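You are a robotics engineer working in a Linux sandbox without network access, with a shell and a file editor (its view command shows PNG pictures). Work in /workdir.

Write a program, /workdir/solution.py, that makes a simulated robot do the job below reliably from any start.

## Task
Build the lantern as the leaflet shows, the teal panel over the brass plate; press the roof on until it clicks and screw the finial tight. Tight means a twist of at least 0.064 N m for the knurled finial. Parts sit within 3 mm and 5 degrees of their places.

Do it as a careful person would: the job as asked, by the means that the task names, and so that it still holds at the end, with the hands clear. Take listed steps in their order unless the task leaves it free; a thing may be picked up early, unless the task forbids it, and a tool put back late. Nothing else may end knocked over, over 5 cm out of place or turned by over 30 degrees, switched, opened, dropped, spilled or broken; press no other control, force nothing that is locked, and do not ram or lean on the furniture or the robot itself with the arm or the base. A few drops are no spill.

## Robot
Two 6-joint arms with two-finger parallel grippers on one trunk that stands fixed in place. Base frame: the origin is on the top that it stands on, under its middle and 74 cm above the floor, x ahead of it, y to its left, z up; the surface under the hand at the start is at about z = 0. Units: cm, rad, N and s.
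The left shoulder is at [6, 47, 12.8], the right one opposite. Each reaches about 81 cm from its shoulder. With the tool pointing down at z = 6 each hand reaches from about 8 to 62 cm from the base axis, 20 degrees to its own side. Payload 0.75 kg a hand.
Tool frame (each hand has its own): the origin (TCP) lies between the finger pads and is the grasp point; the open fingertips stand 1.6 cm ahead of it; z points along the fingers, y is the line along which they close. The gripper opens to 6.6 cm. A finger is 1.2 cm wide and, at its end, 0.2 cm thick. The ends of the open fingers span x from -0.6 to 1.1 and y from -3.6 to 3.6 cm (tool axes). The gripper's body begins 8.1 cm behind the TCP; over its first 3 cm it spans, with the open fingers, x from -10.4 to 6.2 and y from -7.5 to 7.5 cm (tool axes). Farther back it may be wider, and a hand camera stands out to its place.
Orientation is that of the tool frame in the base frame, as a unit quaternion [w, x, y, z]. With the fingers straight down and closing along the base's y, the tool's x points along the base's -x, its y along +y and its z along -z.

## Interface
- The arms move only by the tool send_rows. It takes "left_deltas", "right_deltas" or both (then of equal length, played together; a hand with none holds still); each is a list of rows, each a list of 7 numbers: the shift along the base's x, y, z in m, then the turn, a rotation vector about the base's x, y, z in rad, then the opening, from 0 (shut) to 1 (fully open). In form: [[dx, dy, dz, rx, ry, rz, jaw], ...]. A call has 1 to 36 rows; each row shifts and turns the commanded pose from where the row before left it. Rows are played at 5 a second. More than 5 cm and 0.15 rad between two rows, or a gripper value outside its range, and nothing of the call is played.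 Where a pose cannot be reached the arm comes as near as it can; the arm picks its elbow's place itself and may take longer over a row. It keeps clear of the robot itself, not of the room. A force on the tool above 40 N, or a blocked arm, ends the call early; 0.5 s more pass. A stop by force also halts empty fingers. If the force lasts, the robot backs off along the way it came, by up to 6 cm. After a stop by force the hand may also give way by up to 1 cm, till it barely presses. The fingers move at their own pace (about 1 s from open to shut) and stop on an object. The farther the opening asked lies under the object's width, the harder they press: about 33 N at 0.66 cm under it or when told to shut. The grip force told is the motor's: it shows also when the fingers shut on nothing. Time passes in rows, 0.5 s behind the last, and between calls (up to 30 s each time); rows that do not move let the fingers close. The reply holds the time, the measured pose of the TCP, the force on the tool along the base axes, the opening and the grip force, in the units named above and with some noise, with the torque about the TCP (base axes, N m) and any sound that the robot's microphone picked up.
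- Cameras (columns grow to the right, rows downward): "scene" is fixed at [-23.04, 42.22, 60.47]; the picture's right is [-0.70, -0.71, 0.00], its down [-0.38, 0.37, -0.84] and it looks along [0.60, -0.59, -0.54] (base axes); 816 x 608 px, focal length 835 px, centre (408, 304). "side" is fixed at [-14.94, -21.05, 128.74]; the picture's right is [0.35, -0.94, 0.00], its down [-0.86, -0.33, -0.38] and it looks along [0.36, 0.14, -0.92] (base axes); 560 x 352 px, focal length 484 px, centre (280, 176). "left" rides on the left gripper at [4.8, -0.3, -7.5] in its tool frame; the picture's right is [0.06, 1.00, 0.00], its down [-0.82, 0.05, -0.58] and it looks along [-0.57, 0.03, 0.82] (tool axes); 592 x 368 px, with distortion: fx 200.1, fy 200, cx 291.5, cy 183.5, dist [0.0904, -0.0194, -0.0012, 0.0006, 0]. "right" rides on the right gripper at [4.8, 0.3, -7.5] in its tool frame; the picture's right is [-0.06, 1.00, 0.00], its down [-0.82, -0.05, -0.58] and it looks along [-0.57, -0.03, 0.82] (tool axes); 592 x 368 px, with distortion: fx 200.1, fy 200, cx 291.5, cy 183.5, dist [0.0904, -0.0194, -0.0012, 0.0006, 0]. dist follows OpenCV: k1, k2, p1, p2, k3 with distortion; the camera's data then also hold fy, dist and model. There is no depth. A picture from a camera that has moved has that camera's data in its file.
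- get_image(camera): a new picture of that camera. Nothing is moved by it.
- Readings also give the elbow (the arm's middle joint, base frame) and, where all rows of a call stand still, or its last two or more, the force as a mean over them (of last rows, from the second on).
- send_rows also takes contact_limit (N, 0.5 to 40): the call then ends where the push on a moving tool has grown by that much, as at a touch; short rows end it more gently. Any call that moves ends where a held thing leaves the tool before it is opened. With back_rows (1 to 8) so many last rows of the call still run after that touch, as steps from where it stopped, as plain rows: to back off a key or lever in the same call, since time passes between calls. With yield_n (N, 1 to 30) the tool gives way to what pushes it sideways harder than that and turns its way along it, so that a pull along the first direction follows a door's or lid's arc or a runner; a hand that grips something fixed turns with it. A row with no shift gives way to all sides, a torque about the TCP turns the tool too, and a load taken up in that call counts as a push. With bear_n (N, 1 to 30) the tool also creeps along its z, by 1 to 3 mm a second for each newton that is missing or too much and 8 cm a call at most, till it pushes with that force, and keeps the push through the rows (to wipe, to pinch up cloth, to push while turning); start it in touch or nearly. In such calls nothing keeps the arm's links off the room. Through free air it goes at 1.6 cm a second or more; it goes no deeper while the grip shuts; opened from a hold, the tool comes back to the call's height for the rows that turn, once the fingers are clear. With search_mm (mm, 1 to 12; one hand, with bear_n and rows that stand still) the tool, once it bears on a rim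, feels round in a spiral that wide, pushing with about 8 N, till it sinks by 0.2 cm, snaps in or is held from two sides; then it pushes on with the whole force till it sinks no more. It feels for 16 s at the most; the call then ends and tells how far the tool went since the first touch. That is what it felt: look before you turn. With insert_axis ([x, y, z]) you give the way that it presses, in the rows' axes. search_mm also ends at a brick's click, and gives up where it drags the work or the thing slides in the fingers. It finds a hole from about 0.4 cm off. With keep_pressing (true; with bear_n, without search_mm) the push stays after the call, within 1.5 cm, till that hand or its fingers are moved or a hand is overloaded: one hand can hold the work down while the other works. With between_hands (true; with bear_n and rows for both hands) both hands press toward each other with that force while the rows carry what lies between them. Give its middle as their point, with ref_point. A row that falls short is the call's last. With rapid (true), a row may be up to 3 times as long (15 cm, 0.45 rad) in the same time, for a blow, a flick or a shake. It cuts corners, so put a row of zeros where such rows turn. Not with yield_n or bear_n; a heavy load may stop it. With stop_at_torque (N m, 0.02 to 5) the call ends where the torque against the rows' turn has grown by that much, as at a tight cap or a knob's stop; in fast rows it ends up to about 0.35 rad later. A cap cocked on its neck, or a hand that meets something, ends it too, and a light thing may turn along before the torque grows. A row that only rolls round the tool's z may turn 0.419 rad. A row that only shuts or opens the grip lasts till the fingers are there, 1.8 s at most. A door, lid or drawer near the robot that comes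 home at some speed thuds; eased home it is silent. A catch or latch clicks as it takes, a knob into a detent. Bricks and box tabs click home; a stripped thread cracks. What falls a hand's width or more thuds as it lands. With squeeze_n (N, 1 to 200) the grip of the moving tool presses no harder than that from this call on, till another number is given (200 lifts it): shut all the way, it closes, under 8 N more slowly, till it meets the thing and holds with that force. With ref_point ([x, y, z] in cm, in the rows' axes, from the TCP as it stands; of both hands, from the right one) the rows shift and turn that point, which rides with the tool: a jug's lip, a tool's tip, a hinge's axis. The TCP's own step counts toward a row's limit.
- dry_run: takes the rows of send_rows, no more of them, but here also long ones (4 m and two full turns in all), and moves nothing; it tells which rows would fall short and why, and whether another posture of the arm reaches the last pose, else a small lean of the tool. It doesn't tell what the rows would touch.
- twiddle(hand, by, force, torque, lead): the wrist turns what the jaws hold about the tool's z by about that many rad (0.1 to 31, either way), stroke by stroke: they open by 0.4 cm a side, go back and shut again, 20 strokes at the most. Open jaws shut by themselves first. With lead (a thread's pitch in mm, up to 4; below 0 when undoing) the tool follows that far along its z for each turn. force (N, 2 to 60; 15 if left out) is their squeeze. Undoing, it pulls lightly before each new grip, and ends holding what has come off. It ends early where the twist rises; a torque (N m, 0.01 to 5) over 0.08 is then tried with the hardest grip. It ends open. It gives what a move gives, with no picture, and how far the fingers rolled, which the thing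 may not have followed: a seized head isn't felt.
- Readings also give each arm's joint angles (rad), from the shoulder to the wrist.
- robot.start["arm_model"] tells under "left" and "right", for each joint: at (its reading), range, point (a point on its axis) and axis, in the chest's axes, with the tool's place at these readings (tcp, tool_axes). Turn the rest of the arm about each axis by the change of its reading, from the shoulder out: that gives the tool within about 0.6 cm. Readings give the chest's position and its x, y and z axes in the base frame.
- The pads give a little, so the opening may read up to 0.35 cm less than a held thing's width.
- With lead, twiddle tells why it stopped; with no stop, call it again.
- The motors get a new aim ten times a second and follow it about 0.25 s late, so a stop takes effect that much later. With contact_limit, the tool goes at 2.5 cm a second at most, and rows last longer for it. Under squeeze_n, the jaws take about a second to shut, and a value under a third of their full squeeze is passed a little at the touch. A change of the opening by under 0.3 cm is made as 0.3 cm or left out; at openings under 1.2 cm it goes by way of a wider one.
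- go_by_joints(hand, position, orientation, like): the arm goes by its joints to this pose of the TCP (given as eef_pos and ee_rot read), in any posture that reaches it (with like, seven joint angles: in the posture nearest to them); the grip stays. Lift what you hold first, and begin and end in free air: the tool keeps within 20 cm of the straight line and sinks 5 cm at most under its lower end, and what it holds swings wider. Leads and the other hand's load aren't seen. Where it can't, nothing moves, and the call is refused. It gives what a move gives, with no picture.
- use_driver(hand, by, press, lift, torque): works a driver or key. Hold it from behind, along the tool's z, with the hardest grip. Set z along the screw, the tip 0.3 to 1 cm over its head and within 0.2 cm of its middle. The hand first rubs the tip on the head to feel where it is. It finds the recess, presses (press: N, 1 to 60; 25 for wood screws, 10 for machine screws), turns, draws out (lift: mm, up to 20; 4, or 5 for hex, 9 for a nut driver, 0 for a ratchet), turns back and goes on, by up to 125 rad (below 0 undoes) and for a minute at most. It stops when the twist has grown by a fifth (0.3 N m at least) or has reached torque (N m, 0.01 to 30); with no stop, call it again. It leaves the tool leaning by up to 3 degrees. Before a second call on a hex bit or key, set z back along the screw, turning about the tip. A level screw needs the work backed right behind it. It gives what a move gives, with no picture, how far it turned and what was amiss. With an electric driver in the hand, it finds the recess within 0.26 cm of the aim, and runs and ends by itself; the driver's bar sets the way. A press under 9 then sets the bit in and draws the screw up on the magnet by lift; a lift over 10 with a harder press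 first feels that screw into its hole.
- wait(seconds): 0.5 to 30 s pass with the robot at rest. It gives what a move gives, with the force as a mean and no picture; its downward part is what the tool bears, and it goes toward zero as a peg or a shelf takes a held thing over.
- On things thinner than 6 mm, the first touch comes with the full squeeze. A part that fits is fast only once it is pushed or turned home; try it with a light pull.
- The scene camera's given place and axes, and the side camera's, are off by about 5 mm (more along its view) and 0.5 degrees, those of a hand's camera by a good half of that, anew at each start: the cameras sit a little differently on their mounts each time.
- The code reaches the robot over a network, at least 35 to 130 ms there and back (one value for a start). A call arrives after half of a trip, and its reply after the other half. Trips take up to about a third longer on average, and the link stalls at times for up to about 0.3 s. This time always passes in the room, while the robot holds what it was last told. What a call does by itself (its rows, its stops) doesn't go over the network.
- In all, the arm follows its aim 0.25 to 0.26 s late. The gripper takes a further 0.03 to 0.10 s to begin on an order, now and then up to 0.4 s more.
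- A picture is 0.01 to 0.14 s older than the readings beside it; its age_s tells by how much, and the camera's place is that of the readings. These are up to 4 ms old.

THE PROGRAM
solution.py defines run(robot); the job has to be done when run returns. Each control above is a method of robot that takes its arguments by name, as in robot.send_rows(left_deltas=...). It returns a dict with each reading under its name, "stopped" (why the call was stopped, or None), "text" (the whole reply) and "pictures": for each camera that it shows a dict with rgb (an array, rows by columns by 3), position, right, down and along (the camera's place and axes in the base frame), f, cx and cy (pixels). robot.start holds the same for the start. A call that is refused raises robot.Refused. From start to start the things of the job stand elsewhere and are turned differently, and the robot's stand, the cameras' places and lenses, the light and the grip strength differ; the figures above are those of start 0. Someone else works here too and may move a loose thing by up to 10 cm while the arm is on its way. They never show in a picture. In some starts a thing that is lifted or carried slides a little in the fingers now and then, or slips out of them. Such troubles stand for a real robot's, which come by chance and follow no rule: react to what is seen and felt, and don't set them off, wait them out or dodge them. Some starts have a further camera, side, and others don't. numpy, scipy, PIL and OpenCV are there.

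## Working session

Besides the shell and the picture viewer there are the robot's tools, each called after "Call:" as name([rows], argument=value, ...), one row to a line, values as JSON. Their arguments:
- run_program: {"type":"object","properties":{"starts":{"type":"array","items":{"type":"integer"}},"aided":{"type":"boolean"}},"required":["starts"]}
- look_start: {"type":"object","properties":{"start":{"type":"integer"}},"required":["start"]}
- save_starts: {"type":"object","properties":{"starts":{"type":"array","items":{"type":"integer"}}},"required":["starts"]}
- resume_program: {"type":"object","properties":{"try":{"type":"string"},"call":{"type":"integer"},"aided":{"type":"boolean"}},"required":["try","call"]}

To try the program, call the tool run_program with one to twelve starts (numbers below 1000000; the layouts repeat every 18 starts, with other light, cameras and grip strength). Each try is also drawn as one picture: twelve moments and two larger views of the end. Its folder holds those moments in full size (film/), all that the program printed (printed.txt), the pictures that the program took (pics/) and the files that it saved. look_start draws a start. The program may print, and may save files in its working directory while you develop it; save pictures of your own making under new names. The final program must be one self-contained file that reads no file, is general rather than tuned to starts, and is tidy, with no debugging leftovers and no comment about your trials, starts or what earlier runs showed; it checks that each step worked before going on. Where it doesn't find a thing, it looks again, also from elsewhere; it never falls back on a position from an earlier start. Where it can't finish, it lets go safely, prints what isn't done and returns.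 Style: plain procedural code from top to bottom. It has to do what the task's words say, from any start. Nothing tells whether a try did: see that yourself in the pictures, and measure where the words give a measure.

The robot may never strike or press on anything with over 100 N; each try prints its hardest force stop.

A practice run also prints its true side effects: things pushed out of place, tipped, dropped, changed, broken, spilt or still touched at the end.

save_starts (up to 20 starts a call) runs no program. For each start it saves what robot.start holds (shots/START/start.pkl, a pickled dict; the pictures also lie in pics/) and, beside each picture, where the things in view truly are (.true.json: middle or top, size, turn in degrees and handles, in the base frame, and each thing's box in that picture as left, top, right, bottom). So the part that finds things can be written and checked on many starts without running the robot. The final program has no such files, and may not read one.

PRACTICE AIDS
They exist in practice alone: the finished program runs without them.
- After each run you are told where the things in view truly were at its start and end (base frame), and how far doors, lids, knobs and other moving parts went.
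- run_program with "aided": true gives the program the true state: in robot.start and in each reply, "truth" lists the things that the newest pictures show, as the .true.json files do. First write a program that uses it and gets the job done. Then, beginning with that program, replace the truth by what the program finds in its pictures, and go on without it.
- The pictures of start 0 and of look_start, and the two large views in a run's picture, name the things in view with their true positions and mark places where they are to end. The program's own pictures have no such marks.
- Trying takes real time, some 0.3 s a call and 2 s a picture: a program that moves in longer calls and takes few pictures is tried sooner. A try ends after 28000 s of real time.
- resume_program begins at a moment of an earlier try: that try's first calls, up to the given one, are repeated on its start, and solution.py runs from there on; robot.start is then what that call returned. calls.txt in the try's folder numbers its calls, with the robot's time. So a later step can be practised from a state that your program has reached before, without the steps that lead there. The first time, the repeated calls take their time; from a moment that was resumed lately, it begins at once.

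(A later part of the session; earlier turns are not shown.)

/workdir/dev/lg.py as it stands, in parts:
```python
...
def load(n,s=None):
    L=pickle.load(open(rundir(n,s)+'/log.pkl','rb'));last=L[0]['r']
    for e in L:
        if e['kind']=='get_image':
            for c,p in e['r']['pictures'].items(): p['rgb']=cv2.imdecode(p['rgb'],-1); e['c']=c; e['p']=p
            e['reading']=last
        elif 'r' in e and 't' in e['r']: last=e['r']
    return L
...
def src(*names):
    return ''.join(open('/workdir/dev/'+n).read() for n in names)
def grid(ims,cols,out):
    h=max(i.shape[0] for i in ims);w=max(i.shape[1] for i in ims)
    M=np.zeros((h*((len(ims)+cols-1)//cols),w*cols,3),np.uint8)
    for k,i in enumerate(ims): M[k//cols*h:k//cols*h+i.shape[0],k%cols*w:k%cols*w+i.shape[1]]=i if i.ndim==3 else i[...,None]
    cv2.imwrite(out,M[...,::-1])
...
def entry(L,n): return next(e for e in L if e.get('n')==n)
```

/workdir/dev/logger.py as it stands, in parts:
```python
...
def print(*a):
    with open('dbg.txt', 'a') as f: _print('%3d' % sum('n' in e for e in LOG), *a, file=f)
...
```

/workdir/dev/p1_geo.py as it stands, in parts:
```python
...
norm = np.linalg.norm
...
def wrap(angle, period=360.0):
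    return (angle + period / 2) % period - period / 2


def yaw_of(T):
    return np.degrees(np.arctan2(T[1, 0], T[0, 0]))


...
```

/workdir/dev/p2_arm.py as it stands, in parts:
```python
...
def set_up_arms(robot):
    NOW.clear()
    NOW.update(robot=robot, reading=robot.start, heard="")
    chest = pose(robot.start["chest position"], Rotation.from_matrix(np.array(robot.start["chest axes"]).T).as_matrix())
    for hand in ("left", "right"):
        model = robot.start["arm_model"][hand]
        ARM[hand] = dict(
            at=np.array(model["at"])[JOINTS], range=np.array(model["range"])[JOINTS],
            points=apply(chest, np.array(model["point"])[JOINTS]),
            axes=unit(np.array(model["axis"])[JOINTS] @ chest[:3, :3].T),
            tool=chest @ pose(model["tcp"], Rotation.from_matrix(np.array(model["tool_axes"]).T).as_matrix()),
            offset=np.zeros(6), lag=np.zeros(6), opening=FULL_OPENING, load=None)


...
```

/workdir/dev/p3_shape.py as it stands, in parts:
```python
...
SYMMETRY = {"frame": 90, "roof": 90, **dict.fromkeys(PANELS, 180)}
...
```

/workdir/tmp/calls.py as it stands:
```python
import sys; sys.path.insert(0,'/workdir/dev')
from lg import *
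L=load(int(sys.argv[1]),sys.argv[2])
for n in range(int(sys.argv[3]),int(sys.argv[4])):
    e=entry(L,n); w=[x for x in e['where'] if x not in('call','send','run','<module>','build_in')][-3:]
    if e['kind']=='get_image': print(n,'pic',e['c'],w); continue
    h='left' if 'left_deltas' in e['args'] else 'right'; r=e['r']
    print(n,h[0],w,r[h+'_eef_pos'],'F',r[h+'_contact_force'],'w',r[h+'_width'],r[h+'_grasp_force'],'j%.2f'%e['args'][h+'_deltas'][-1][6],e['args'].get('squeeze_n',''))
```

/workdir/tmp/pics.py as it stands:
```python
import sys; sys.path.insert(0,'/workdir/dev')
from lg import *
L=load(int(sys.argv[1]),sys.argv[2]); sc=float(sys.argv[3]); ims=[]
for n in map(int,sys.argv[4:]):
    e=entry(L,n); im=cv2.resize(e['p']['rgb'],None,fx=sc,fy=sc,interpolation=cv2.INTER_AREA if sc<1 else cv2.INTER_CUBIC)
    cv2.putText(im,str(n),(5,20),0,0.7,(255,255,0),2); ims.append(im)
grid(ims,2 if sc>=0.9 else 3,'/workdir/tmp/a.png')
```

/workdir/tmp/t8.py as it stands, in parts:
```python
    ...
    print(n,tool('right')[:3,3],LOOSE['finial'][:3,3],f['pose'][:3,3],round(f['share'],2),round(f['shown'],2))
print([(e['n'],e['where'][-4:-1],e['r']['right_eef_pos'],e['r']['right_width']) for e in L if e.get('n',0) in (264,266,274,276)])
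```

Call:
run_program(starts=[48,49,50,51,52,53,61,62,72,73,74,75])

```text
start 48: the program ran to its end; ended at 434 s after 270 calls; force stops 0; side effects: none; picture: runs/033_start48/film.png
truly, at the start (base frame, cm): lantern frame middle [27.4, -4.4, 4.8], turned 71.0 degrees; teal lantern panel middle [36.5, 24.6, 4.5], turned -88.0 degrees; pink lantern panel middle [26.3, 24.3, 4.5], turned -88.0 degrees; brown lantern panel middle [41.2, 24.7, 4.5], turned -88.0 degrees; gold lantern panel middle [31.2, 24.4, 4.5], turned -88.0 degrees; battery candle middle [27.3, -23.4, 3.9], turned -90.0 degrees; lantern roof middle [37.3, -30.3, 3.2], turned -90.0 degrees; knurled finial middle [26.8, -32.4, 2.1], turned -90.0 degrees; panel tray middle [33.9, 24.5, 0.9], turned -88.0 degrees; lantern tray middle [32.8, -29.3, 0.6], turned -90.0 degrees; fretwork lantern leaflet middle [59.7, -0.1, 13.3], turned -89.0 degrees; pink t-shirt middle [31.5, 50.7, 2.2], its own corners (two of the hem, then the upper outer ends) [[33.8, 45.6, 0.3], [30.9, 51.1, 0.2], [37.7, 53.9, 0.1], [20.0, 46.3, 0.2]], the middle of its top edge [28.0, 55.2, 0.2], 22% lying open
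truly, at the end (base frame, cm): lantern frame middle [16.4, -0.1, 4.8], turned 43.0 degrees; teal lantern panel middle [18.8, -2.5, 5.6], turned 43.0 degrees; pink lantern panel middle [18.9, 2.4, 5.6], turned -47.0 degrees; brown lantern panel middle [14.1, 2.5, 5.6], turned 43.0 degrees; gold lantern panel middle [13.9, -2.5, 5.6], turned -46.0 degrees; battery candle middle [16.4, 0.0, 5.0], turned -44.0 degrees; lantern roof middle [16.4, -0.1, 11.6], turned -46.0 degrees; knurled finial middle [28.6, -29.4, 1.5], turned -43.0 degrees; lantern tray middle [32.8, -29.3, 0.6], turned -90.0 degrees; panel tray middle [33.9, 24.5, 0.9], turned -88.0 degrees; pink t-shirt middle [31.5, 50.7, 2.2], its own corners (two of the hem, then the upper outer ends) [[33.8, 45.6, 0.3], [30.9, 51.1, 0.2], [37.7, 53.9, 0.1], [20.0, 46.3, 0.2]], the middle of its top edge [28.0, 55.2, 0.2], 22% lying open; fretwork lantern leaflet middle [59.7, -0.1, 13.3], turned -89.0 degrees
Stopped: the finial can't be gripped. Not done: fitting the finial, tightening the finial.
real 283 s, cpu 30 s

start 49: the program ran to its end; ended at 313 s after 193 calls; force stops 0; side effects: none; picture: runs/033_start49/film.png
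truly, at the start (base frame, cm): lantern frame middle [27.1, 4.7, 4.8], turned 167.0 degrees; teal lantern panel middle [36.6, 26.3, 4.5], turned -82.0 degrees; pink lantern panel middle [26.4, 24.9, 4.5], turned -82.0 degrees; brown lantern panel middle [41.2, 27.0, 4.5], turned -82.0 degrees; gold lantern panel middle [31.3, 25.6, 4.5], turned -82.0 degrees; battery candle middle [27.9, -14.6, 3.9], turned -87.0 degrees; lantern roof middle [38.2, -21.1, 3.2], turned -87.0 degrees; knurled finial middle [27.8, -23.6, 2.1], turned -87.0 degrees; lantern tray middle [33.7, -20.3, 0.6], turned -87.0 degrees; panel tray middle [33.9, 26.0, 0.9], turned -82.0 degrees; fretwork lantern leaflet middle [60.9, 3.5, 13.3], turned -88.0 degrees; pink t-shirt middle [31.5, 60.7, 2.2], its own corners (two of the hem, then the upper outer ends) [[33.8, 55.6, 0.3], [30.9, 61.1, 0.2], [37.7, 63.9, 0.1], [20.0, 56.3, 0.2]], the middle of its top edge [28.0, 65.2, 0.2], 22% lying open
truly, at the end (base frame, cm): lantern frame middle [16.9, -0.4, 4.8], turned 135.0 degrees; teal lantern panel middle [19.3, 2.0, 5.6], turned -44.0 degrees; pink lantern panel middle [14.4, 2.0, 5.6], turned 45.0 degrees; brown lantern panel middle [14.5, -2.9, 5.6], turned -45.0 degrees; gold lantern panel middle [19.4, -2.8, 5.6], turned 45.0 degrees; battery candle middle [16.9, -0.4, 5.0], turned -45.0 degrees; lantern roof middle [22.8, -8.1, 3.3], turned -58.0 degrees; knurled finial middle [27.8, -23.6, 2.1], turned -87.0 degrees; panel tray middle [33.9, 26.0, 0.9], turned -82.0 degrees; lantern tray middle [33.7, -20.3, 0.6], turned -87.0 degrees; pink t-shirt middle [31.5, 60.7, 2.2], its own corners (two of the hem, then the upper outer ends) [[33.8, 55.6, 0.3], [30.9, 61.1, 0.2], [37.7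, 63.9, 0.1], [20.0, 56.3, 0.2]], the middle of its top edge [28.0, 65.2, 0.2], 22% lying open; fretwork lantern leaflet middle [60.9, 3.5, 13.3], turned -88.0 degrees
Stopped: the roof can't be gripped. Not done: fitting the roof, fitting the finial, tightening the finial.
real 235 s, cpu 32 s

start 50: the program ran to its end; ended at 566 s after 354 calls; force stops 0; side effects: none; picture: runs/033_start50/film.png
truly, at the start (base frame, cm): lantern frame middle [32.9, -5.5, 4.8], turned -173.0 degrees; teal lantern panel middle [37.0, 15.7, 4.5], turned -94.0 degrees; pink lantern panel middle [26.8, 16.4, 4.5], turned -94.0 degrees; brown lantern panel middle [41.7, 15.4, 4.5], turned -94.0 degrees; gold lantern panel middle [31.8, 16.0, 4.5], turned -94.0 degrees; battery candle middle [26.1, -26.8, 3.9], turned -79.0 degrees; lantern roof middle [37.2, -31.8, 3.2], turned -79.0 degrees; knurled finial middle [27.3, -35.7, 2.1], turned -79.0 degrees; panel tray middle [34.4, 15.9, 0.9], turned -94.0 degrees; lantern tray middle [32.6, -31.6, 0.6], turned -79.0 degrees; fretwork lantern leaflet middle [61.4, -4.0, 13.3], turned -90.0 degrees
truly, at the end (base frame, cm): lantern frame middle [15.7, -0.5, 4.8], turned -170.0 degrees; teal lantern panel middle [15.1, 2.8, 5.6], turned 10.0 degrees; pink lantern panel middle [12.3, -1.2, 5.6], turned -80.0 degrees; brown lantern panel middle [16.3, -4.0, 5.6], turned 10.0 degrees; gold lantern panel middle [19.1, 0.0, 5.6], turned -80.0 degrees; battery candle middle [15.7, -0.7, 5.0], turned -71.0 degrees; lantern roof middle [15.7, -0.6, 11.6], turned -80.0 degrees; knurled finial middle [15.7, -0.6, 14.9], turned 110.0 degrees; lantern tray middle [32.6, -31.6, 0.6], turned -79.0 degrees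; panel tray middle [34.3, 15.9, 0.9], turned -94.0 degrees; pink t-shirt middle [31.5, 50.7, 2.2], its own corners (two of the hem, then the upper outer ends) [[33.8, 45.6, 0.3], [30.9, 51.1, 0.2], [37.7, 53.9, 0.1], [20.0, 46.3, 0.2]], the middle of its top edge [28.0, 55.2, 0.2], 22% lying open; fretwork lantern leaflet middle [61.4, -4.0, 13.3], turned -90.0 degrees
The lantern is built.
real 412 s, cpu 36 s

start 51: the program ran to its end; ended at 490 s after 308 calls; force stops 0; side effects: none; picture: runs/033_start51/film.png
truly, at the start (base frame, cm): lantern frame middle [26.7, 2.4, 4.8], turned 145.0 degrees; teal lantern panel middle [37.2, 23.9, 4.5], turned -91.0 degrees; pink lantern panel middle [26.9, 24.1, 4.5], turned -91.0 degrees; brown lantern panel middle [41.9, 23.9, 4.5], turned -91.0 degrees; gold lantern panel middle [31.9, 24.0, 4.5], turned -91.0 degrees; battery candle middle [27.1, -13.0, 3.9], turned -90.0 degrees; lantern roof middle [37.1, -20.0, 3.2], turned -90.0 degrees; knurled finial middle [26.6, -22.0, 2.1], turned -90.0 degrees; panel tray middle [34.5, 24.0, 0.9], turned -91.0 degrees; lantern tray middle [32.6, -19.0, 0.6], turned -90.0 degrees; fretwork lantern leaflet middle [59.5, 2.5, 13.3], turned -92.0 degrees; pink t-shirt middle [31.5, 60.7, 2.2], its own corners (two of the hem, then the upper outer ends) [[33.8, 55.7, 0.3], [30.9, 61.1, 0.2], [37.7, 64.0, 0.1], [20.0, 56.3, 0.2]], the middle of its top edge [28.0, 65.2, 0.2], 22% lying open
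truly, at the end (base frame, cm): lantern frame middle [15.0, 1.0, 4.8], turned 120.0 degrees; teal lantern panel middle [17.9, 2.7, 5.6], turned -60.0 degrees; pink lantern panel middle [13.2, 3.9, 5.6], turned 30.0 degrees; brown lantern panel middle [11.9, -0.8, 5.6], turned -60.0 degrees; gold lantern panel middle [16.6, -2.0, 5.6], turned 30.0 degrees; battery candle middle [14.9, 0.9, 5.0], turned -69.0 degrees; lantern roof middle [14.9, 0.9, 11.6], turned -59.0 degrees; knurled finial middle [14.9, 0.9, 14.9], turned 106.0 degrees; panel tray middle [34.4, 24.0, 0.9], turned -91.0 degrees; lantern tray middle [32.6, -19.0, 0.6], turned -90.0 degrees; pink t-shirt middle [31.5, 60.7, 2.2], its own corners (two of the hem, then the upper outer ends) [[33.8, 55.7, 0.3], [30.9, 61.1, 0.2], [37.7, 64.0, 0.1], [20.0, 56.3, 0.2]], the middle of its top edge [28.0, 65.2, 0.2], 22% lying open; fretwork lantern leaflet middle [59.5, 2.5, 13.3], turned -92.0 degrees
The lantern is built.
real 372 s, cpu 33 s

start 52: the program ran to its end; ended at 524 s after 329 calls; force stops 0; side effects: none; picture: runs/033_start52/film.png
truly, at the start (base frame, cm): lantern frame middle [30.1, -1.8, 4.8], turned -4.0 degrees; teal lantern panel middle [38.0, 21.5, 4.5], turned -90.0 degrees; pink lantern panel middle [27.7, 21.5, 4.5], turned -90.0 degrees; brown lantern panel middle [42.7, 21.4, 4.5], turned -90.0 degrees; gold lantern panel middle [32.7, 21.5, 4.5], turned -90.0 degrees; battery candle middle [26.7, -23.4, 3.9], turned -91.0 degrees; lantern roof middle [36.6, -30.6, 3.2], turned -91.0 degrees; knurled finial middle [26.1, -32.4, 2.1], turned -91.0 degrees; lantern tray middle [32.1, -29.5, 0.6], turned -91.0 degrees; panel tray middle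 [35.4, 21.5, 0.9], turned -90.0 degrees; fretwork lantern leaflet middle [60.4, -4.5, 13.3], turned -90.0 degrees
truly, at the end (base frame, cm): lantern frame middle [16.1, -0.4, 4.8], turned 41.0 degrees; teal lantern panel middle [18.2, -3.0, 5.6], turned 40.0 degrees; pink lantern panel middle [18.6, 1.8, 5.6], turned -49.0 degrees; brown lantern panel middle [13.8, 2.2, 5.6], turned 41.0 degrees; gold lantern panel middle [13.4, -2.7, 5.6], turned -50.0 degrees; battery candle middle [16.0, -0.5, 5.0], turned -53.0 degrees; lantern roof middle [16.1, -0.4, 11.6], turned -49.0 degrees; knurled finial middle [16.1, -0.4, 14.9], turned 114.0 degrees; lantern tray middle [32.1, -29.5, 0.6], turned -91.0 degrees; panel tray middle [35.4, 21.5, 0.9], turned -90.0 degrees; pink t-shirt middle [31.5, 50.7, 2.2], its own corners (two of the hem, then the upper outer ends) [[33.8, 45.7, 0.3], [30.9, 51.1, 0.2], [37.7, 54.0, 0.1], [20.0, 46.3, 0.2]], the middle of its top edge [28.0, 55.2, 0.2], 22% lying open; fretwork lantern leaflet middle [60.4, -4.5, 13.3], turned -90.0 degrees
The lantern is built.
real 376 s, cpu 36 s

start 53: the program ran to its end; ended at 497 s after 303 calls; force stops 0; side effects: none; picture: runs/033_start53/film.png
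truly, at the start (base frame, cm): lantern frame middle [33.1, -3.1, 4.8], turned -153.0 degrees; teal lantern panel middle [36.1, 23.3, 4.5], turned -90.0 degrees; pink lantern panel middle [25.8, 23.3, 4.5], turned -90.0 degrees; brown lantern panel middle [40.8, 23.3, 4.5], turned -90.0 degrees; gold lantern panel middle [30.8, 23.3, 4.5], turned -90.0 degrees; battery candle middle [28.6, -23.4, 3.9], turned -87.0 degrees; lantern roof middle [39.0, -29.9, 3.2], turned -87.0 degrees; knurled finial middle [28.6, -32.4, 2.1], turned -87.0 degrees; panel tray middle [33.5, 23.3, 0.9], turned -90.0 degrees; lantern tray middle [34.4, -29.1, 0.6], turned -87.0 degrees; fretwork lantern leaflet middle [60.4, -7.0, 13.3], turned -93.0 degrees; pink t-shirt middle [31.5, 50.7, 2.2], its own corners (two of the hem, then the upper outer ends) [[33.8, 45.6, 0.3], [30.9, 51.1, 0.2], [37.7, 53.9, 0.1], [20.0, 46.3, 0.2]], the middle of its top edge [28.0, 55.2, 0.2], 22% lying open
truly, at the end (base frame, cm): lantern frame middle [15.7, 0.5, 4.8], turned -170.0 degrees; teal lantern panel middle [15.2, 3.8, 5.6], turned 10.0 degrees; pink lantern panel middle [12.3, -0.2, 5.6], turned -80.0 degrees; brown lantern panel middle [16.4, -2.9, 5.6], turned 10.0 degrees; gold lantern panel middle [19.1, 1.0, 5.6], turned -80.0 degrees; battery candle middle [15.7, 0.4, 5.0], turned -77.0 degrees; lantern roof middle [15.7, 0.5, 11.6], turned -80.0 degrees; knurled finial middle [15.7, 0.5, 14.9], turned 106.0 degrees; lantern tray middle [34.4, -29.1, 0.6], turned -87.0 degrees; panel tray middle [33.5, 23.3, 0.9], turned -90.0 degrees; pink t-shirt middle [31.5, 50.7, 2.2], its own corners (two of the hem, then the upper outer ends) [[33.8, 45.6, 0.3], [30.9, 51.1, 0.2],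 [37.7, 53.9, 0.1], [20.0, 46.3, 0.2]], the middle of its top edge [28.0, 55.2, 0.2], 22% lying open; fretwork lantern leaflet middle [60.4, -7.0, 13.3], turned -93.0 degrees
The lantern is built.
real 352 s, cpu 30 s

start 61: the program ran to its end; ended at 462 s after 279 calls; force stops 0; side effects: none; picture: runs/033_start61/film.png
truly, at the start (base frame, cm): lantern frame middle [26.7, 2.5, 4.8], turned -37.0 degrees; teal lantern panel middle [37.0, 27.3, 4.5], turned -86.0 degrees; pink lantern panel middle [26.7, 26.5, 4.5], turned -86.0 degrees; brown lantern panel middle [41.6, 27.7, 4.5], turned -86.0 degrees; gold lantern panel middle [31.7, 26.9, 4.5], turned -86.0 degrees; battery candle middle [28.6, -16.1, 3.9], turned -94.0 degrees; lantern roof middle [38.0, -23.8, 3.2], turned -94.0 degrees; knurled finial middle [27.4, -25.0, 2.1], turned -94.0 degrees; panel tray middle [34.3, 27.1, 0.9], turned -86.0 degrees; lantern tray middle [33.6, -22.5, 0.6], turned -94.0 degrees; fretwork lantern leaflet middle [60.3, 5.5, 13.3], turned -88.0 degrees; pink t-shirt middle [31.5, 60.7, 2.2], its own corners (two of the hem, then the upper outer ends) [[33.8, 55.6, 0.3], [30.9, 61.1, 0.2], [37.7, 63.9, 0.1], [20.0, 56.3, 0.2]], the middle of its top edge [28.0, 65.2, 0.2], 22% lying open
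truly, at the end (base frame, cm): lantern frame middle [15.5, 0.9, 4.8], turned -69.0 degrees; teal lantern panel middle [12.4, -0.3, 5.6], turned -69.0 degrees; pink lantern panel middle [16.8, -2.3, 5.6], turned 21.0 degrees; brown lantern panel middle [18.8, 2.2, 5.6], turned -69.0 degrees; gold lantern panel middle [14.4, 4.1, 5.6], turned 21.0 degrees; battery candle middle [15.6, 0.9, 5.0], turned -74.0 degrees; lantern roof middle [15.6, 0.9, 11.6], turned -69.0 degrees; knurled finial middle [15.6, 0.9, 14.9], turned 103.0 degrees; panel tray middle [34.3, 27.1, 0.9], turned -86.0 degrees; lantern tray middle [33.6, -22.5, 0.6], turned -94.0 degrees; pink t-shirt middle [31.5, 60.7, 2.2], its own corners (two of the hem, then the upper outer ends) [[33.8, 55.6, 0.3], [30.9, 61.1, 0.2], [37.7, 63.9, 0.1], [20.0, 56.3, 0.2]], the middle of its top edge [28.0, 65.2, 0.2], 22% lying open; fretwork lantern leaflet middle [60.3, 5.5, 13.3], turned -88.0 degrees
The lantern is built.
real 336 s, cpu 28 s

start 62: the program ran to its end; ended at 469 s after 269 calls; force stops 0; side effects: none; picture: runs/033_start62/film.png
truly, at the start (base frame, cm): lantern frame middle [34.2, 4.1, 4.8], turned 127.0 degrees; teal lantern panel middle [37.0, 30.0, 4.5], turned -89.0 degrees; pink lantern panel middle [26.7, 29.9, 4.5], turned -89.0 degrees; brown lantern panel middle [41.7, 30.0, 4.5], turned -89.0 degrees; gold lantern panel middle [31.7, 29.9, 4.5], turned -89.0 degrees; battery candle middle [27.3, -18.0, 3.9], turned -80.0 degrees; lantern roof middle [38.4, -23.3, 3.2], turned -80.0 degrees; knurled finial middle [28.3, -27.0, 2.1], turned -80.0 degrees; lantern tray middle [33.8, -23.0, 0.6], turned -80.0 degrees; fretwork lantern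 leaflet middle [60.5, 3.1, 13.3], turned -93.0 degrees; panel tray middle [34.4, 29.9, 0.9], turned -89.0 degrees; pink t-shirt middle [31.5, 60.7, 2.2], its own corners (two of the hem, then the upper outer ends) [[33.8, 55.6, 0.3], [30.9, 61.1, 0.2], [37.7, 63.9, 0.1], [20.0, 56.3, 0.2]], the middle of its top edge [28.0, 65.2, 0.2], 22% lying open
truly, at the end (base frame, cm): lantern frame middle [15.7, -1.4, 4.8], turned 128.0 degrees; teal lantern panel middle [18.4, 0.7, 5.6], turned -52.0 degrees; pink lantern panel middle [13.5, 1.3, 5.6], turned 38.0 degrees; brown lantern panel middle [13.0, -3.5, 5.6], turned -52.0 degrees; gold lantern panel middle [17.8, -4.1, 5.6], turned 38.0 degrees; battery candle middle [15.7, -1.4, 5.0], turned -43.0 degrees; lantern roof middle [15.7, -1.4, 11.6], turned -52.0 degrees; knurled finial middle [15.7, -1.4, 14.9], turned 138.0 degrees; panel tray middle [34.3, 29.9, 0.9], turned -89.0 degrees; lantern tray middle [33.8, -23.0, 0.6], turned -80.0 degrees; pink t-shirt middle [31.5, 60.7, 2.2], its own corners (two of the hem, then the upper outer ends) [[33.8, 55.6, 0.3], [30.9, 61.1, 0.2], [37.7, 63.9, 0.1], [20.0, 56.3, 0.2]], the middle of its top edge [28.0, 65.2, 0.2], 22% lying open; fretwork lantern leaflet middle [60.5, 3.1, 13.3], turned -93.0 degrees
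The lantern is built.
real 331 s, cpu 32 s

start 72: the program ran to its end; ended at 506 s after 309 calls; force stops 0; side effects: none; picture: runs/033_start72/film.png
truly, at the start (base frame, cm): lantern frame middle [26.9, -8.7, 4.8], turned 23.0 degrees; teal lantern panel middle [36.8, 16.6, 4.5], turned -98.0 degrees; pink lantern panel middle [26.6, 18.0, 4.5], turned -98.0 degrees; brown lantern panel middle [41.5, 15.9, 4.5], turned -98.0 degrees; gold lantern panel middle [31.6, 17.3, 4.5], turned -98.0 degrees; battery candle middle [27.1, -28.5, 3.9], turned -86.0 degrees; lantern roof middle [37.5, -34.9, 3.2], turned -86.0 degrees; knurled finial middle [27.1, -37.5, 2.1], turned -86.0 degrees; panel tray middle [34.2, 16.9, 0.9], turned -98.0 degrees; lantern tray middle [32.9, -34.1, 0.6], turned -86.0 degrees; fretwork lantern leaflet middle [59.8, -5.7, 13.3], turned -90.0 degrees
truly, at the end (base frame, cm): lantern frame middle [14.8, 0.7, 4.8], turned 6.0 degrees; teal lantern panel middle [15.1, -2.7, 5.6], turned 6.0 degrees; pink lantern panel middle [18.2, 1.1, 5.6], turned -84.0 degrees; brown lantern panel middle [14.4, 4.2, 5.6], turned 6.0 degrees; gold lantern panel middle [11.3, 0.3, 5.6], turned -84.0 degrees; battery candle middle [14.7, 0.8, 5.0], turned -82.0 degrees; lantern roof middle [14.8, 0.8, 11.6], turned -84.0 degrees; knurled finial middle [14.8, 0.8, 14.9], turned 86.0 degrees; lantern tray middle [32.9, -34.1, 0.6], turned -86.0 degrees; panel tray middle [34.2, 16.9, 0.9], turned -98.0 degrees; pink t-shirt middle [31.5, 50.7, 2.2], its own corners (two of the hem, then the upper outer ends) [[33.8, 45.7, 0.3], [30.9, 51.1, 0.2], [37.7, 54.0, 0.1], [20.0, 46.3, 0.2]], the middle of its top edge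 [28.0, 55.2, 0.2], 22% lying open; fretwork lantern leaflet middle [59.8, -5.7, 13.3], turned -90.0 degrees
The lantern is built.
real 374 s, cpu 36 s

start 73: the program ran to its end; ended at 463 s after 284 calls; force stops 0; side effects: none; picture: runs/033_start73/film.png
truly, at the start (base frame, cm): lantern frame middle [29.9, -2.0, 4.8], turned -14.0 degrees; teal lantern panel middle [36.4, 24.1, 4.5], turned -95.0 degrees; pink lantern panel middle [26.2, 25.0, 4.5], turned -95.0 degrees; brown lantern panel middle [41.1, 23.7, 4.5], turned -95.0 degrees; gold lantern panel middle [31.2, 24.5, 4.5], turned -95.0 degrees; battery candle middle [28.9, -18.4, 3.9], turned -87.0 degrees; lantern roof middle [39.2, -24.9, 3.2], turned -87.0 degrees; knurled finial middle [28.8, -27.4, 2.1], turned -87.0 degrees; panel tray middle [33.8, 24.3, 0.9], turned -95.0 degrees; lantern tray middle [34.7, -24.1, 0.6], turned -87.0 degrees; fretwork lantern leaflet middle [60.5, -0.8, 13.3], turned -92.0 degrees; pink t-shirt middle [31.5, 50.7, 2.2], its own corners (two of the hem, then the upper outer ends) [[33.8, 45.6, 0.3], [30.9, 51.1, 0.2], [37.7, 53.9, 0.1], [20.0, 46.3, 0.2]], the middle of its top edge [28.0, 55.2, 0.2], 22% lying open
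truly, at the end (base frame, cm): lantern frame middle [15.3, 0.7, 4.8], turned -81.0 degrees; teal lantern panel middle [11.9, 0.2, 5.6], turned -81.0 degrees; pink lantern panel middle [15.9, -2.7, 5.6], turned 9.0 degrees; brown lantern panel middle [18.8, 1.2, 5.6], turned -81.0 degrees; gold lantern panel middle [14.9, 4.1, 5.6], turned 8.0 degrees; battery candle middle [15.4, 0.7, 5.0], turned -77.0 degrees; lantern roof middle [15.4, 0.7, 11.6], turned -81.0 degrees; knurled finial middle [15.4, 0.7, 14.9], turned 85.0 degrees; lantern tray middle [34.7, -24.1, 0.6], turned -87.0 degrees; panel tray middle [33.8, 24.3, 0.9], turned -95.0 degrees; pink t-shirt middle [31.5, 50.7, 2.2], its own corners (two of the hem, then the upper outer ends) [[33.8, 45.6, 0.3], [30.9, 51.1, 0.2], [37.7, 53.9, 0.1], [20.0, 46.3, 0.2]], the middle of its top edge [28.0, 55.2, 0.2], 22% lying open; fretwork lantern leaflet middle [60.5, -0.8, 13.3], turned -92.0 degrees
The lantern is built.
real 335 s, cpu 29 s

start 74: the program ran to its end; ended at 150 s after 90 calls; force stops 0; side effects: none; picture: runs/033_start74/film.png
truly, at the start (base frame, cm): lantern frame middle [28.4, -5.2, 4.8], turned -155.0 degrees; teal lantern panel middle [38.3, 19.7, 4.5], turned -90.0 degrees; pink lantern panel middle [28.0, 19.7, 4.5], turned -90.0 degrees; brown lantern panel middle [43.0, 19.8, 4.5], turned -90.0 degrees; gold lantern panel middle [33.0, 19.7, 4.5], turned -90.0 degrees; battery candle middle [28.2, -29.1, 3.9], turned -85.0 degrees; lantern roof middle [38.8, -35.1, 3.2], turned -85.0 degrees; knurled finial middle [28.6, -38.1, 2.1], turned -85.0 degrees; panel tray middle [35.6, 19.7, 0.9], turned -90.0 degrees; lantern tray middle [34.3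, -34.6, 0.6], turned -85.0 degrees; fretwork lantern leaflet middle [59.6, -10.2, 13.3], turned -90.0 degrees; pink t-shirt middle [31.5, 45.7, 2.2], its own corners (two of the hem, then the upper outer ends) [[33.8, 40.6, 0.3], [30.9, 46.1, 0.2], [37.7, 48.9, 0.1], [20.0, 41.3, 0.2]], the middle of its top edge [28.0, 50.2, 0.2], 22% lying open
truly, at the end (base frame, cm): lantern frame middle [14.9, -4.3, 4.8], turned -106.0 degrees; teal lantern panel middle [13.1, 20.9, 4.0], turned -90.0 degrees; pink lantern panel middle [28.0, 19.7, 4.5], turned -90.0 degrees; brown lantern panel middle [43.0, 19.8, 4.5], turned -90.0 degrees; gold lantern panel middle [33.0, 19.7, 4.5], turned -90.0 degrees; battery candle middle [15.0, -4.3, 5.0], turned -10.0 degrees; lantern roof middle [38.8, -35.1, 3.2], turned -85.0 degrees; knurled finial middle [28.6, -38.1, 2.1], turned -85.0 degrees; lantern tray middle [34.3, -34.6, 0.6], turned -85.0 degrees; panel tray middle [35.6, 19.7, 0.9], turned -90.0 degrees; pink t-shirt middle [31.5, 45.7, 2.2], its own corners (two of the hem, then the upper outer ends) [[33.8, 40.6, 0.3], [30.9, 46.1, 0.2], [37.7, 48.9, 0.1], [20.0, 41.3, 0.2]], the middle of its top edge [28.0, 50.2, 0.2], 22% lying open; fretwork lantern leaflet middle [59.6, -10.2, 13.3], turned -90.0 degrees
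Stopped: the frame isn't to be found. Not done: fitting the teal, fitting the pink, fitting the brown, fitting the gold, fitting the roof, fitting the finial, tightening the finial.
real 119 s, cpu 23 s

start 75: the program ran to its end; ended at 491 s after 296 calls; force stops 0; side effects: none; picture: runs/033_start75/film.png
truly, at the start (base frame, cm): lantern frame middle [32.4, 1.4, 4.8], turned 88.0 degrees; teal lantern panel middle [37.1, 24.1, 4.5], turned -92.0 degrees; pink lantern panel middle [26.8, 24.5, 4.5], turned -92.0 degrees; brown lantern panel middle [41.8, 23.9, 4.5], turned -92.0 degrees; gold lantern panel middle [31.8, 24.3, 4.5], turned -92.0 degrees; battery candle middle [30.0, -17.1, 3.9], turned -91.0 degrees; lantern roof middle [39.9, -24.3, 3.2], turned -91.0 degrees; knurled finial middle [29.3, -26.1, 2.1], turned -91.0 degrees; lantern tray middle [35.4, -23.2, 0.6], turned -91.0 degrees; panel tray middle [34.5, 24.2, 0.9], turned -92.0 degrees; fretwork lantern leaflet middle [61.1, 14.3, 13.3], turned -91.0 degrees
truly, at the end (base frame, cm): lantern frame middle [15.8, 0.1, 4.8], turned 36.0 degrees; teal lantern panel middle [17.9, -2.6, 5.6], turned 36.0 degrees; pink lantern panel middle [18.6, 2.2, 5.6], turned -54.0 degrees; brown lantern panel middle [13.8, 2.9, 5.6], turned 36.0 degrees; gold lantern panel middle [13.0, -1.9, 5.6], turned -54.0 degrees; battery candle middle [15.9, 0.1, 5.0], turned -55.0 degrees; lantern roof middle [15.8, 0.2, 11.6], turned -54.0 degrees; knurled finial middle [15.8, 0.2, 14.9], turned 108.0 degrees; panel tray middle [34.4, 24.2, 0.9], turned -92.0 degrees; lantern tray middle [35.4, -23.2, 0.6], turned -91.0 degrees; fretwork lantern leaflet middle [61.1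, 14.3, 13.3], turned -91.0 degrees; pink t-shirt middle [31.5, 60.7, 2.2], its own corners (two of the hem, then the upper outer ends) [[33.8, 55.6, 0.3], [30.9, 61.1, 0.2], [37.7, 63.9, 0.1], [20.0, 56.3, 0.2]], the middle of its top edge [28.0, 65.2, 0.2], 22% lying open
The lantern is built.
real 348 s, cpu 29 s
```

```bash
cd /workdir; for s in 48 49; do echo == $s; sed -n '/left gold/,$p' runs/033_start$s/dbg.txt | cut -c1-250; done; echo == 74; cut -c1-200 runs/033_start74/dbg.txt
```

```text
== 48
151   left gold [-0.    0.    0.01] [1.   0.37] 
167 roof attempt 0 off [ 0.14 -0.05  0.09] width 2.09
170   hover 0 True [ 0.18 -0.14  0.15] grip [ 0.51 -0.01  4.77] 
175   lower [0.04 0.06 0.18] 
177    [call 177: heard: snap]
177   pressed 26 snap
195 finial attempt 0 off [ 0.03  0.05 -0.01] width 2.09
197    [call 197 send_rows stopped: stopped in row 6 (right hand): the held thing left the tool; the commanded pose is now the measured one]
197    [call 197: stopped in row 6 (right hand): the held thing left the tool; the commanded pose is now the measured one]
197 the finial slipped out of the fingers
211 finial attempt 1 off [-0.04 -0.07 -0.03] width 0.0
230 finial attempt 3 off [ 0.26 -0.08  0.09] width 2.32
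238 finial attempt 4 off [-0.02  0.07 -0.04] width 2.32
248 finial attempt 5 off [-0.03 -0.09 -0.05] width 2.32
256 finial attempt 6 off [ 0.   -0.01  0.01] width 2.32
268 finial attempt 7 off [-0.04  0.08 -0.08] width 2.32
== 49
151   left gold [0.   0.   0.01] [1.   0.37] 
161 roof attempt 0 off [-0.02  0.02 -0.02] width 2.07
163    [call 163 send_rows stopped: stopped in row 13 (right hand): the held thing left the tool; the commanded pose is now the measured one]
163    [call 163: stopped in row 13 (right hand): the held thing left the tool; the commanded pose is now the measured one]
163 the roof slipped out of the fingers
== 74
 10 frame attempt 0 off [ 0.03 -0.03 -0.06] width 1.38
 17 frame at [16.73  0.17 -0.01] 44.9 True
 31 candle attempt 0 off [ 0.02 -0.04 -0.04] width 3.66
 42   hover 4 True [ 0.1   0.08 -0.  ] grip [ 0.44 -0.01  4.52] 
 46   hover 1 True [0.04 0.03 0.  ] grip [ 0.43 -0.01  4.5 ] 
 48   lower [ 0.04  0.03 -0.02] 
 51   left candle [ 0.    0.01 -0.01] [0.91 1.  ] 
 63 teal attempt 0 off [-0.06 -0.01 -0.2 ] width 0.18
 66 frame lost
```

```bash
cd /workdir; python tmp/calls.py 33 74 48 70 | cut -c1-120; python tmp/pics.py 33 74 0.75 51 66 68 70 72 74
```

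```text
48 pic right ['fit_candle', 'lower', 'take_picture']
49 r ['leave', 'let_go', 'set_opening'] [17.02, -0.09, 6.0] F [2.1, 5.7, 1.4] w 5.04 0.1 j0.76 200
50 r ['leave', 'let_go', 'move'] [16.96, -0.1, 13.49] F [0.7, 3.4, -0.7] w 5.04 0.1 j0.76 
51 pic right ['fit_candle', 'leave', 'take_picture']
52 r ['park', 'travel', 'move'] [32.74, -30.15, 24.29] F [-0.8, 1.2, -2.1] w 5.04 0.0 j0.76 
53 l ['look_around', 'travel', 'move'] [33.19, 23.75, 23.98] F [1.9, -1.6, 1.5] w 6.6 0.0 j1.00 
54 pic left ['<genexpr>', 'look_around', 'take_picture']
55 l ['line_up', 'travel', 'move'] [41.85, 19.5, 12.42] F [0.1, -1.3, 0.6] w 2.43 0.1 j0.36 
56 pic left ['take', 'line_up', 'take_picture']
57 l ['take', 'line_up', 'move'] [38.66, 19.3, 11.32] F [5.3, -4.7, -0.9] w 2.43 0.0 j0.36 
58 pic left ['take', 'line_up', 'take_picture']
59 l ['take', 'line_up', 'move'] [38.38, 19.4, 11.47] F [2.4, -4.1, -0.4] w 2.43 0.1 j0.36 
60 pic left ['take', 'line_up', 'take_picture']
61 l ['take', 'settle', 'move'] [38.39, 19.2, 7.65] F [0.8, -1.1, 0.5] w 2.43 0.1 j0.36 
62 l ['take', 'settle', 'move'] [38.33, 19.28, 7.22] F [2.3, -1.4, 0.8] w 2.43 0.0 j0.36 
63 l ['take', 'set_opening'] [38.33, 19.29, 7.22] F [2.1, -0.9, 1.0] w 0.18 27.6 j0.00 200
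64 l ['move'] [38.31, 19.29, 9.47] F [1.6, -1.8, -0.8] w 0.18 28.0 j0.00 
65 l ['fit_panel', 'travel', 'move'] [13.59, 1.57, 18.02] F [-0.5, 12.2, -5.6] w 0.18 28.5 j0.00 
66 pic left ['fit_panel', 'hover', 'take_picture']
67 l ['look_around', 'travel', 'move'] [17.63, 2.47, 23.89] F [2.8, -14.2, 7.1] w 0.18 28.4 j0.00 
68 pic left ['see_frame', 'look_around', 'take_picture']
69 l ['look_around', 'travel', 'move'] [27.72, 2.77, 24.42] F [-7.4, 16.3, -10.2] w 0.18 27.9 j0.00 
```

View /workdir/tmp/a.png

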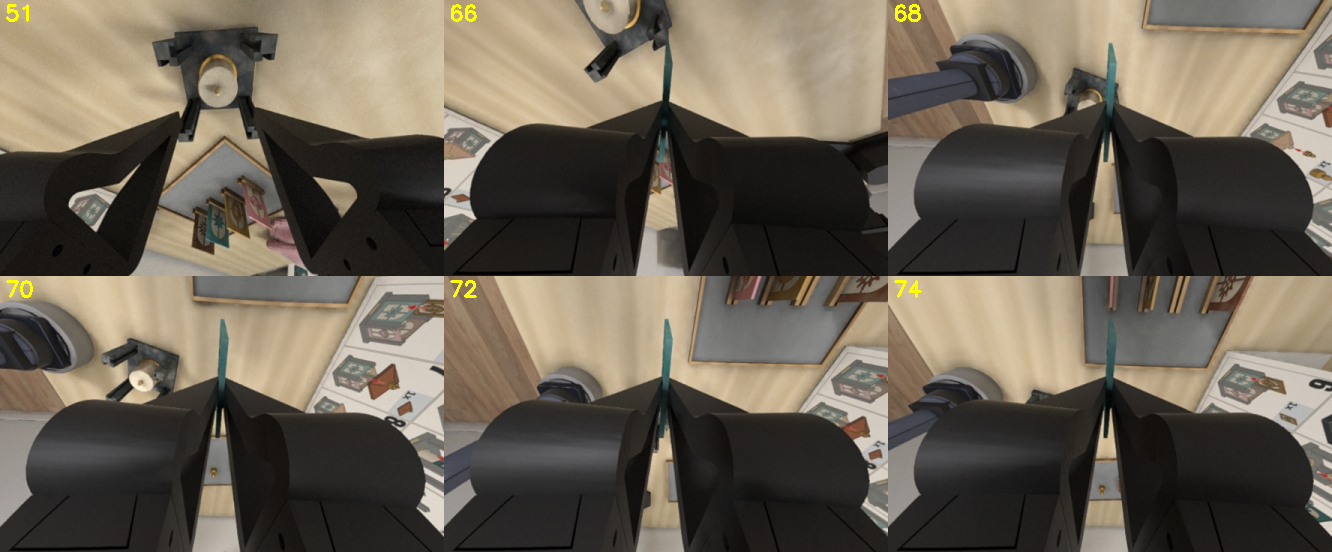

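```bash
cd /workdir; cat > tmp/t18.py <<'EOF'
import sys,glob; sys.path.insert(0,'/workdir/dev')
from lg import *
exec(src('p1_geo.py','p2_arm.py','p3_shape.py'))
for d in sorted(glob.glob('/workdir/runs/02[4-9]_*')+glob.glob('/workdir/runs/03[23]_*')):
    try: L=pickle.load(open(d+'/log.pkl','rb'))
    except Exception: continue
    last={}; out=[]
    for e in L:
        if 'state' not in e: continue
        held=[a['load'] for a in e['state']['ARM'].values()]
        for k,T in e['state']['LOOSE'].items():
            if k in held: last.pop(k,None); continue
            if k in last and norm(T[:2,3]-last[k][:2,3])>2.5 and 'set_frame' not in e['where'][-3:-2] and not (k=='frame' and norm(T[:2,3]-(16.5,0))<.01):
                out.append('%s@%d %s turn %d'%(k,e['n'],(T[:2,3]-last[k][:2,3]).round(1),wrap(yaw_of(T)-yaw_of(last[k]),SYMMETRY.get(k,1))))
            last[k]=T
    if out: print(d[14:],'; '.join(out[:3]))
EOF
python tmp/t18.py; python - <<'EOF'
import sys; sys.path.insert(0,'/workdir/dev')
from lg import *
ims=[]
for s,ns in ((48,(198,202,204)),(49,(164,168,170))):
    L=load(33,s); P=[e for e in L if e['kind']=='get_image' and e['n']>=ns[0]][:3]
    for e in P:
        im=cv2.resize(e['p']['rgb'],None,fx=.75,fy=.75,interpolation=cv2.INTER_AREA); cv2.putText(im,'%d:%d'%(s,e['n']),(5,20),0,0.7,(255,255,0),2); ims.append(im)
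    for n in (ns[0]-2,ns[0]-1): print(s,n,entry(L,n)['r']['right_eef_pos'],entry(L,n)['r']['t'])
grid(ims,3,'/workdir/tmp/a.png')
print(np.array(L[0]['r']['arm_model']['right']['range']).T)
EOF
```

```text
024_start1 frame@17 [-10.5   3.2] turn -30
026_start11 frame@15 [-14.8   6.2] turn -35
026_start12 frame@23 [-8.5  5.3] turn -26
026_start13 frame@13 [-7.6 -3.9] turn -32
026_start14 frame@4 [-6.6  0.1] turn 0; frame@6 [-2.5 -0.3] turn 0; frame@18 [-4.6  6.6] turn 36
026_start16 frame@13 [-11.2   2.6] turn -41
032_start36 roof@182 [-0.3  6.2] turn 0
032_start44 candle@27 [-2.9 -0.1] turn 0
032_start45 finial@266 [-0.1  8. ] turn 0
032_start46 roof@179 [1.  6.5] turn 0
032_start47 frame@4 [ 5.2 -2. ] turn 6
033_start48 finial@205 [-0.8  2.5] turn 0
033_start52 frame@4 [ 0.5 -6.7] turn 5
033_start62 roof@162 [-3.6  5. ] turn 0
48 196 [26.93, -32.42, 5.23] 316.9
48 197 [26.76, -32.2, 17.62] 319.3
49 162 [38.42, -20.72, 7.36] 253.2
49 163 [24.69, -7.43, 15.17] 256.7
[[-3.05 -1.82  0.    0.03 -3.05 -1.83 -3.05]
 [ 3.05  1.22  0.    3.11  3.05  2.2   3.05]]
```

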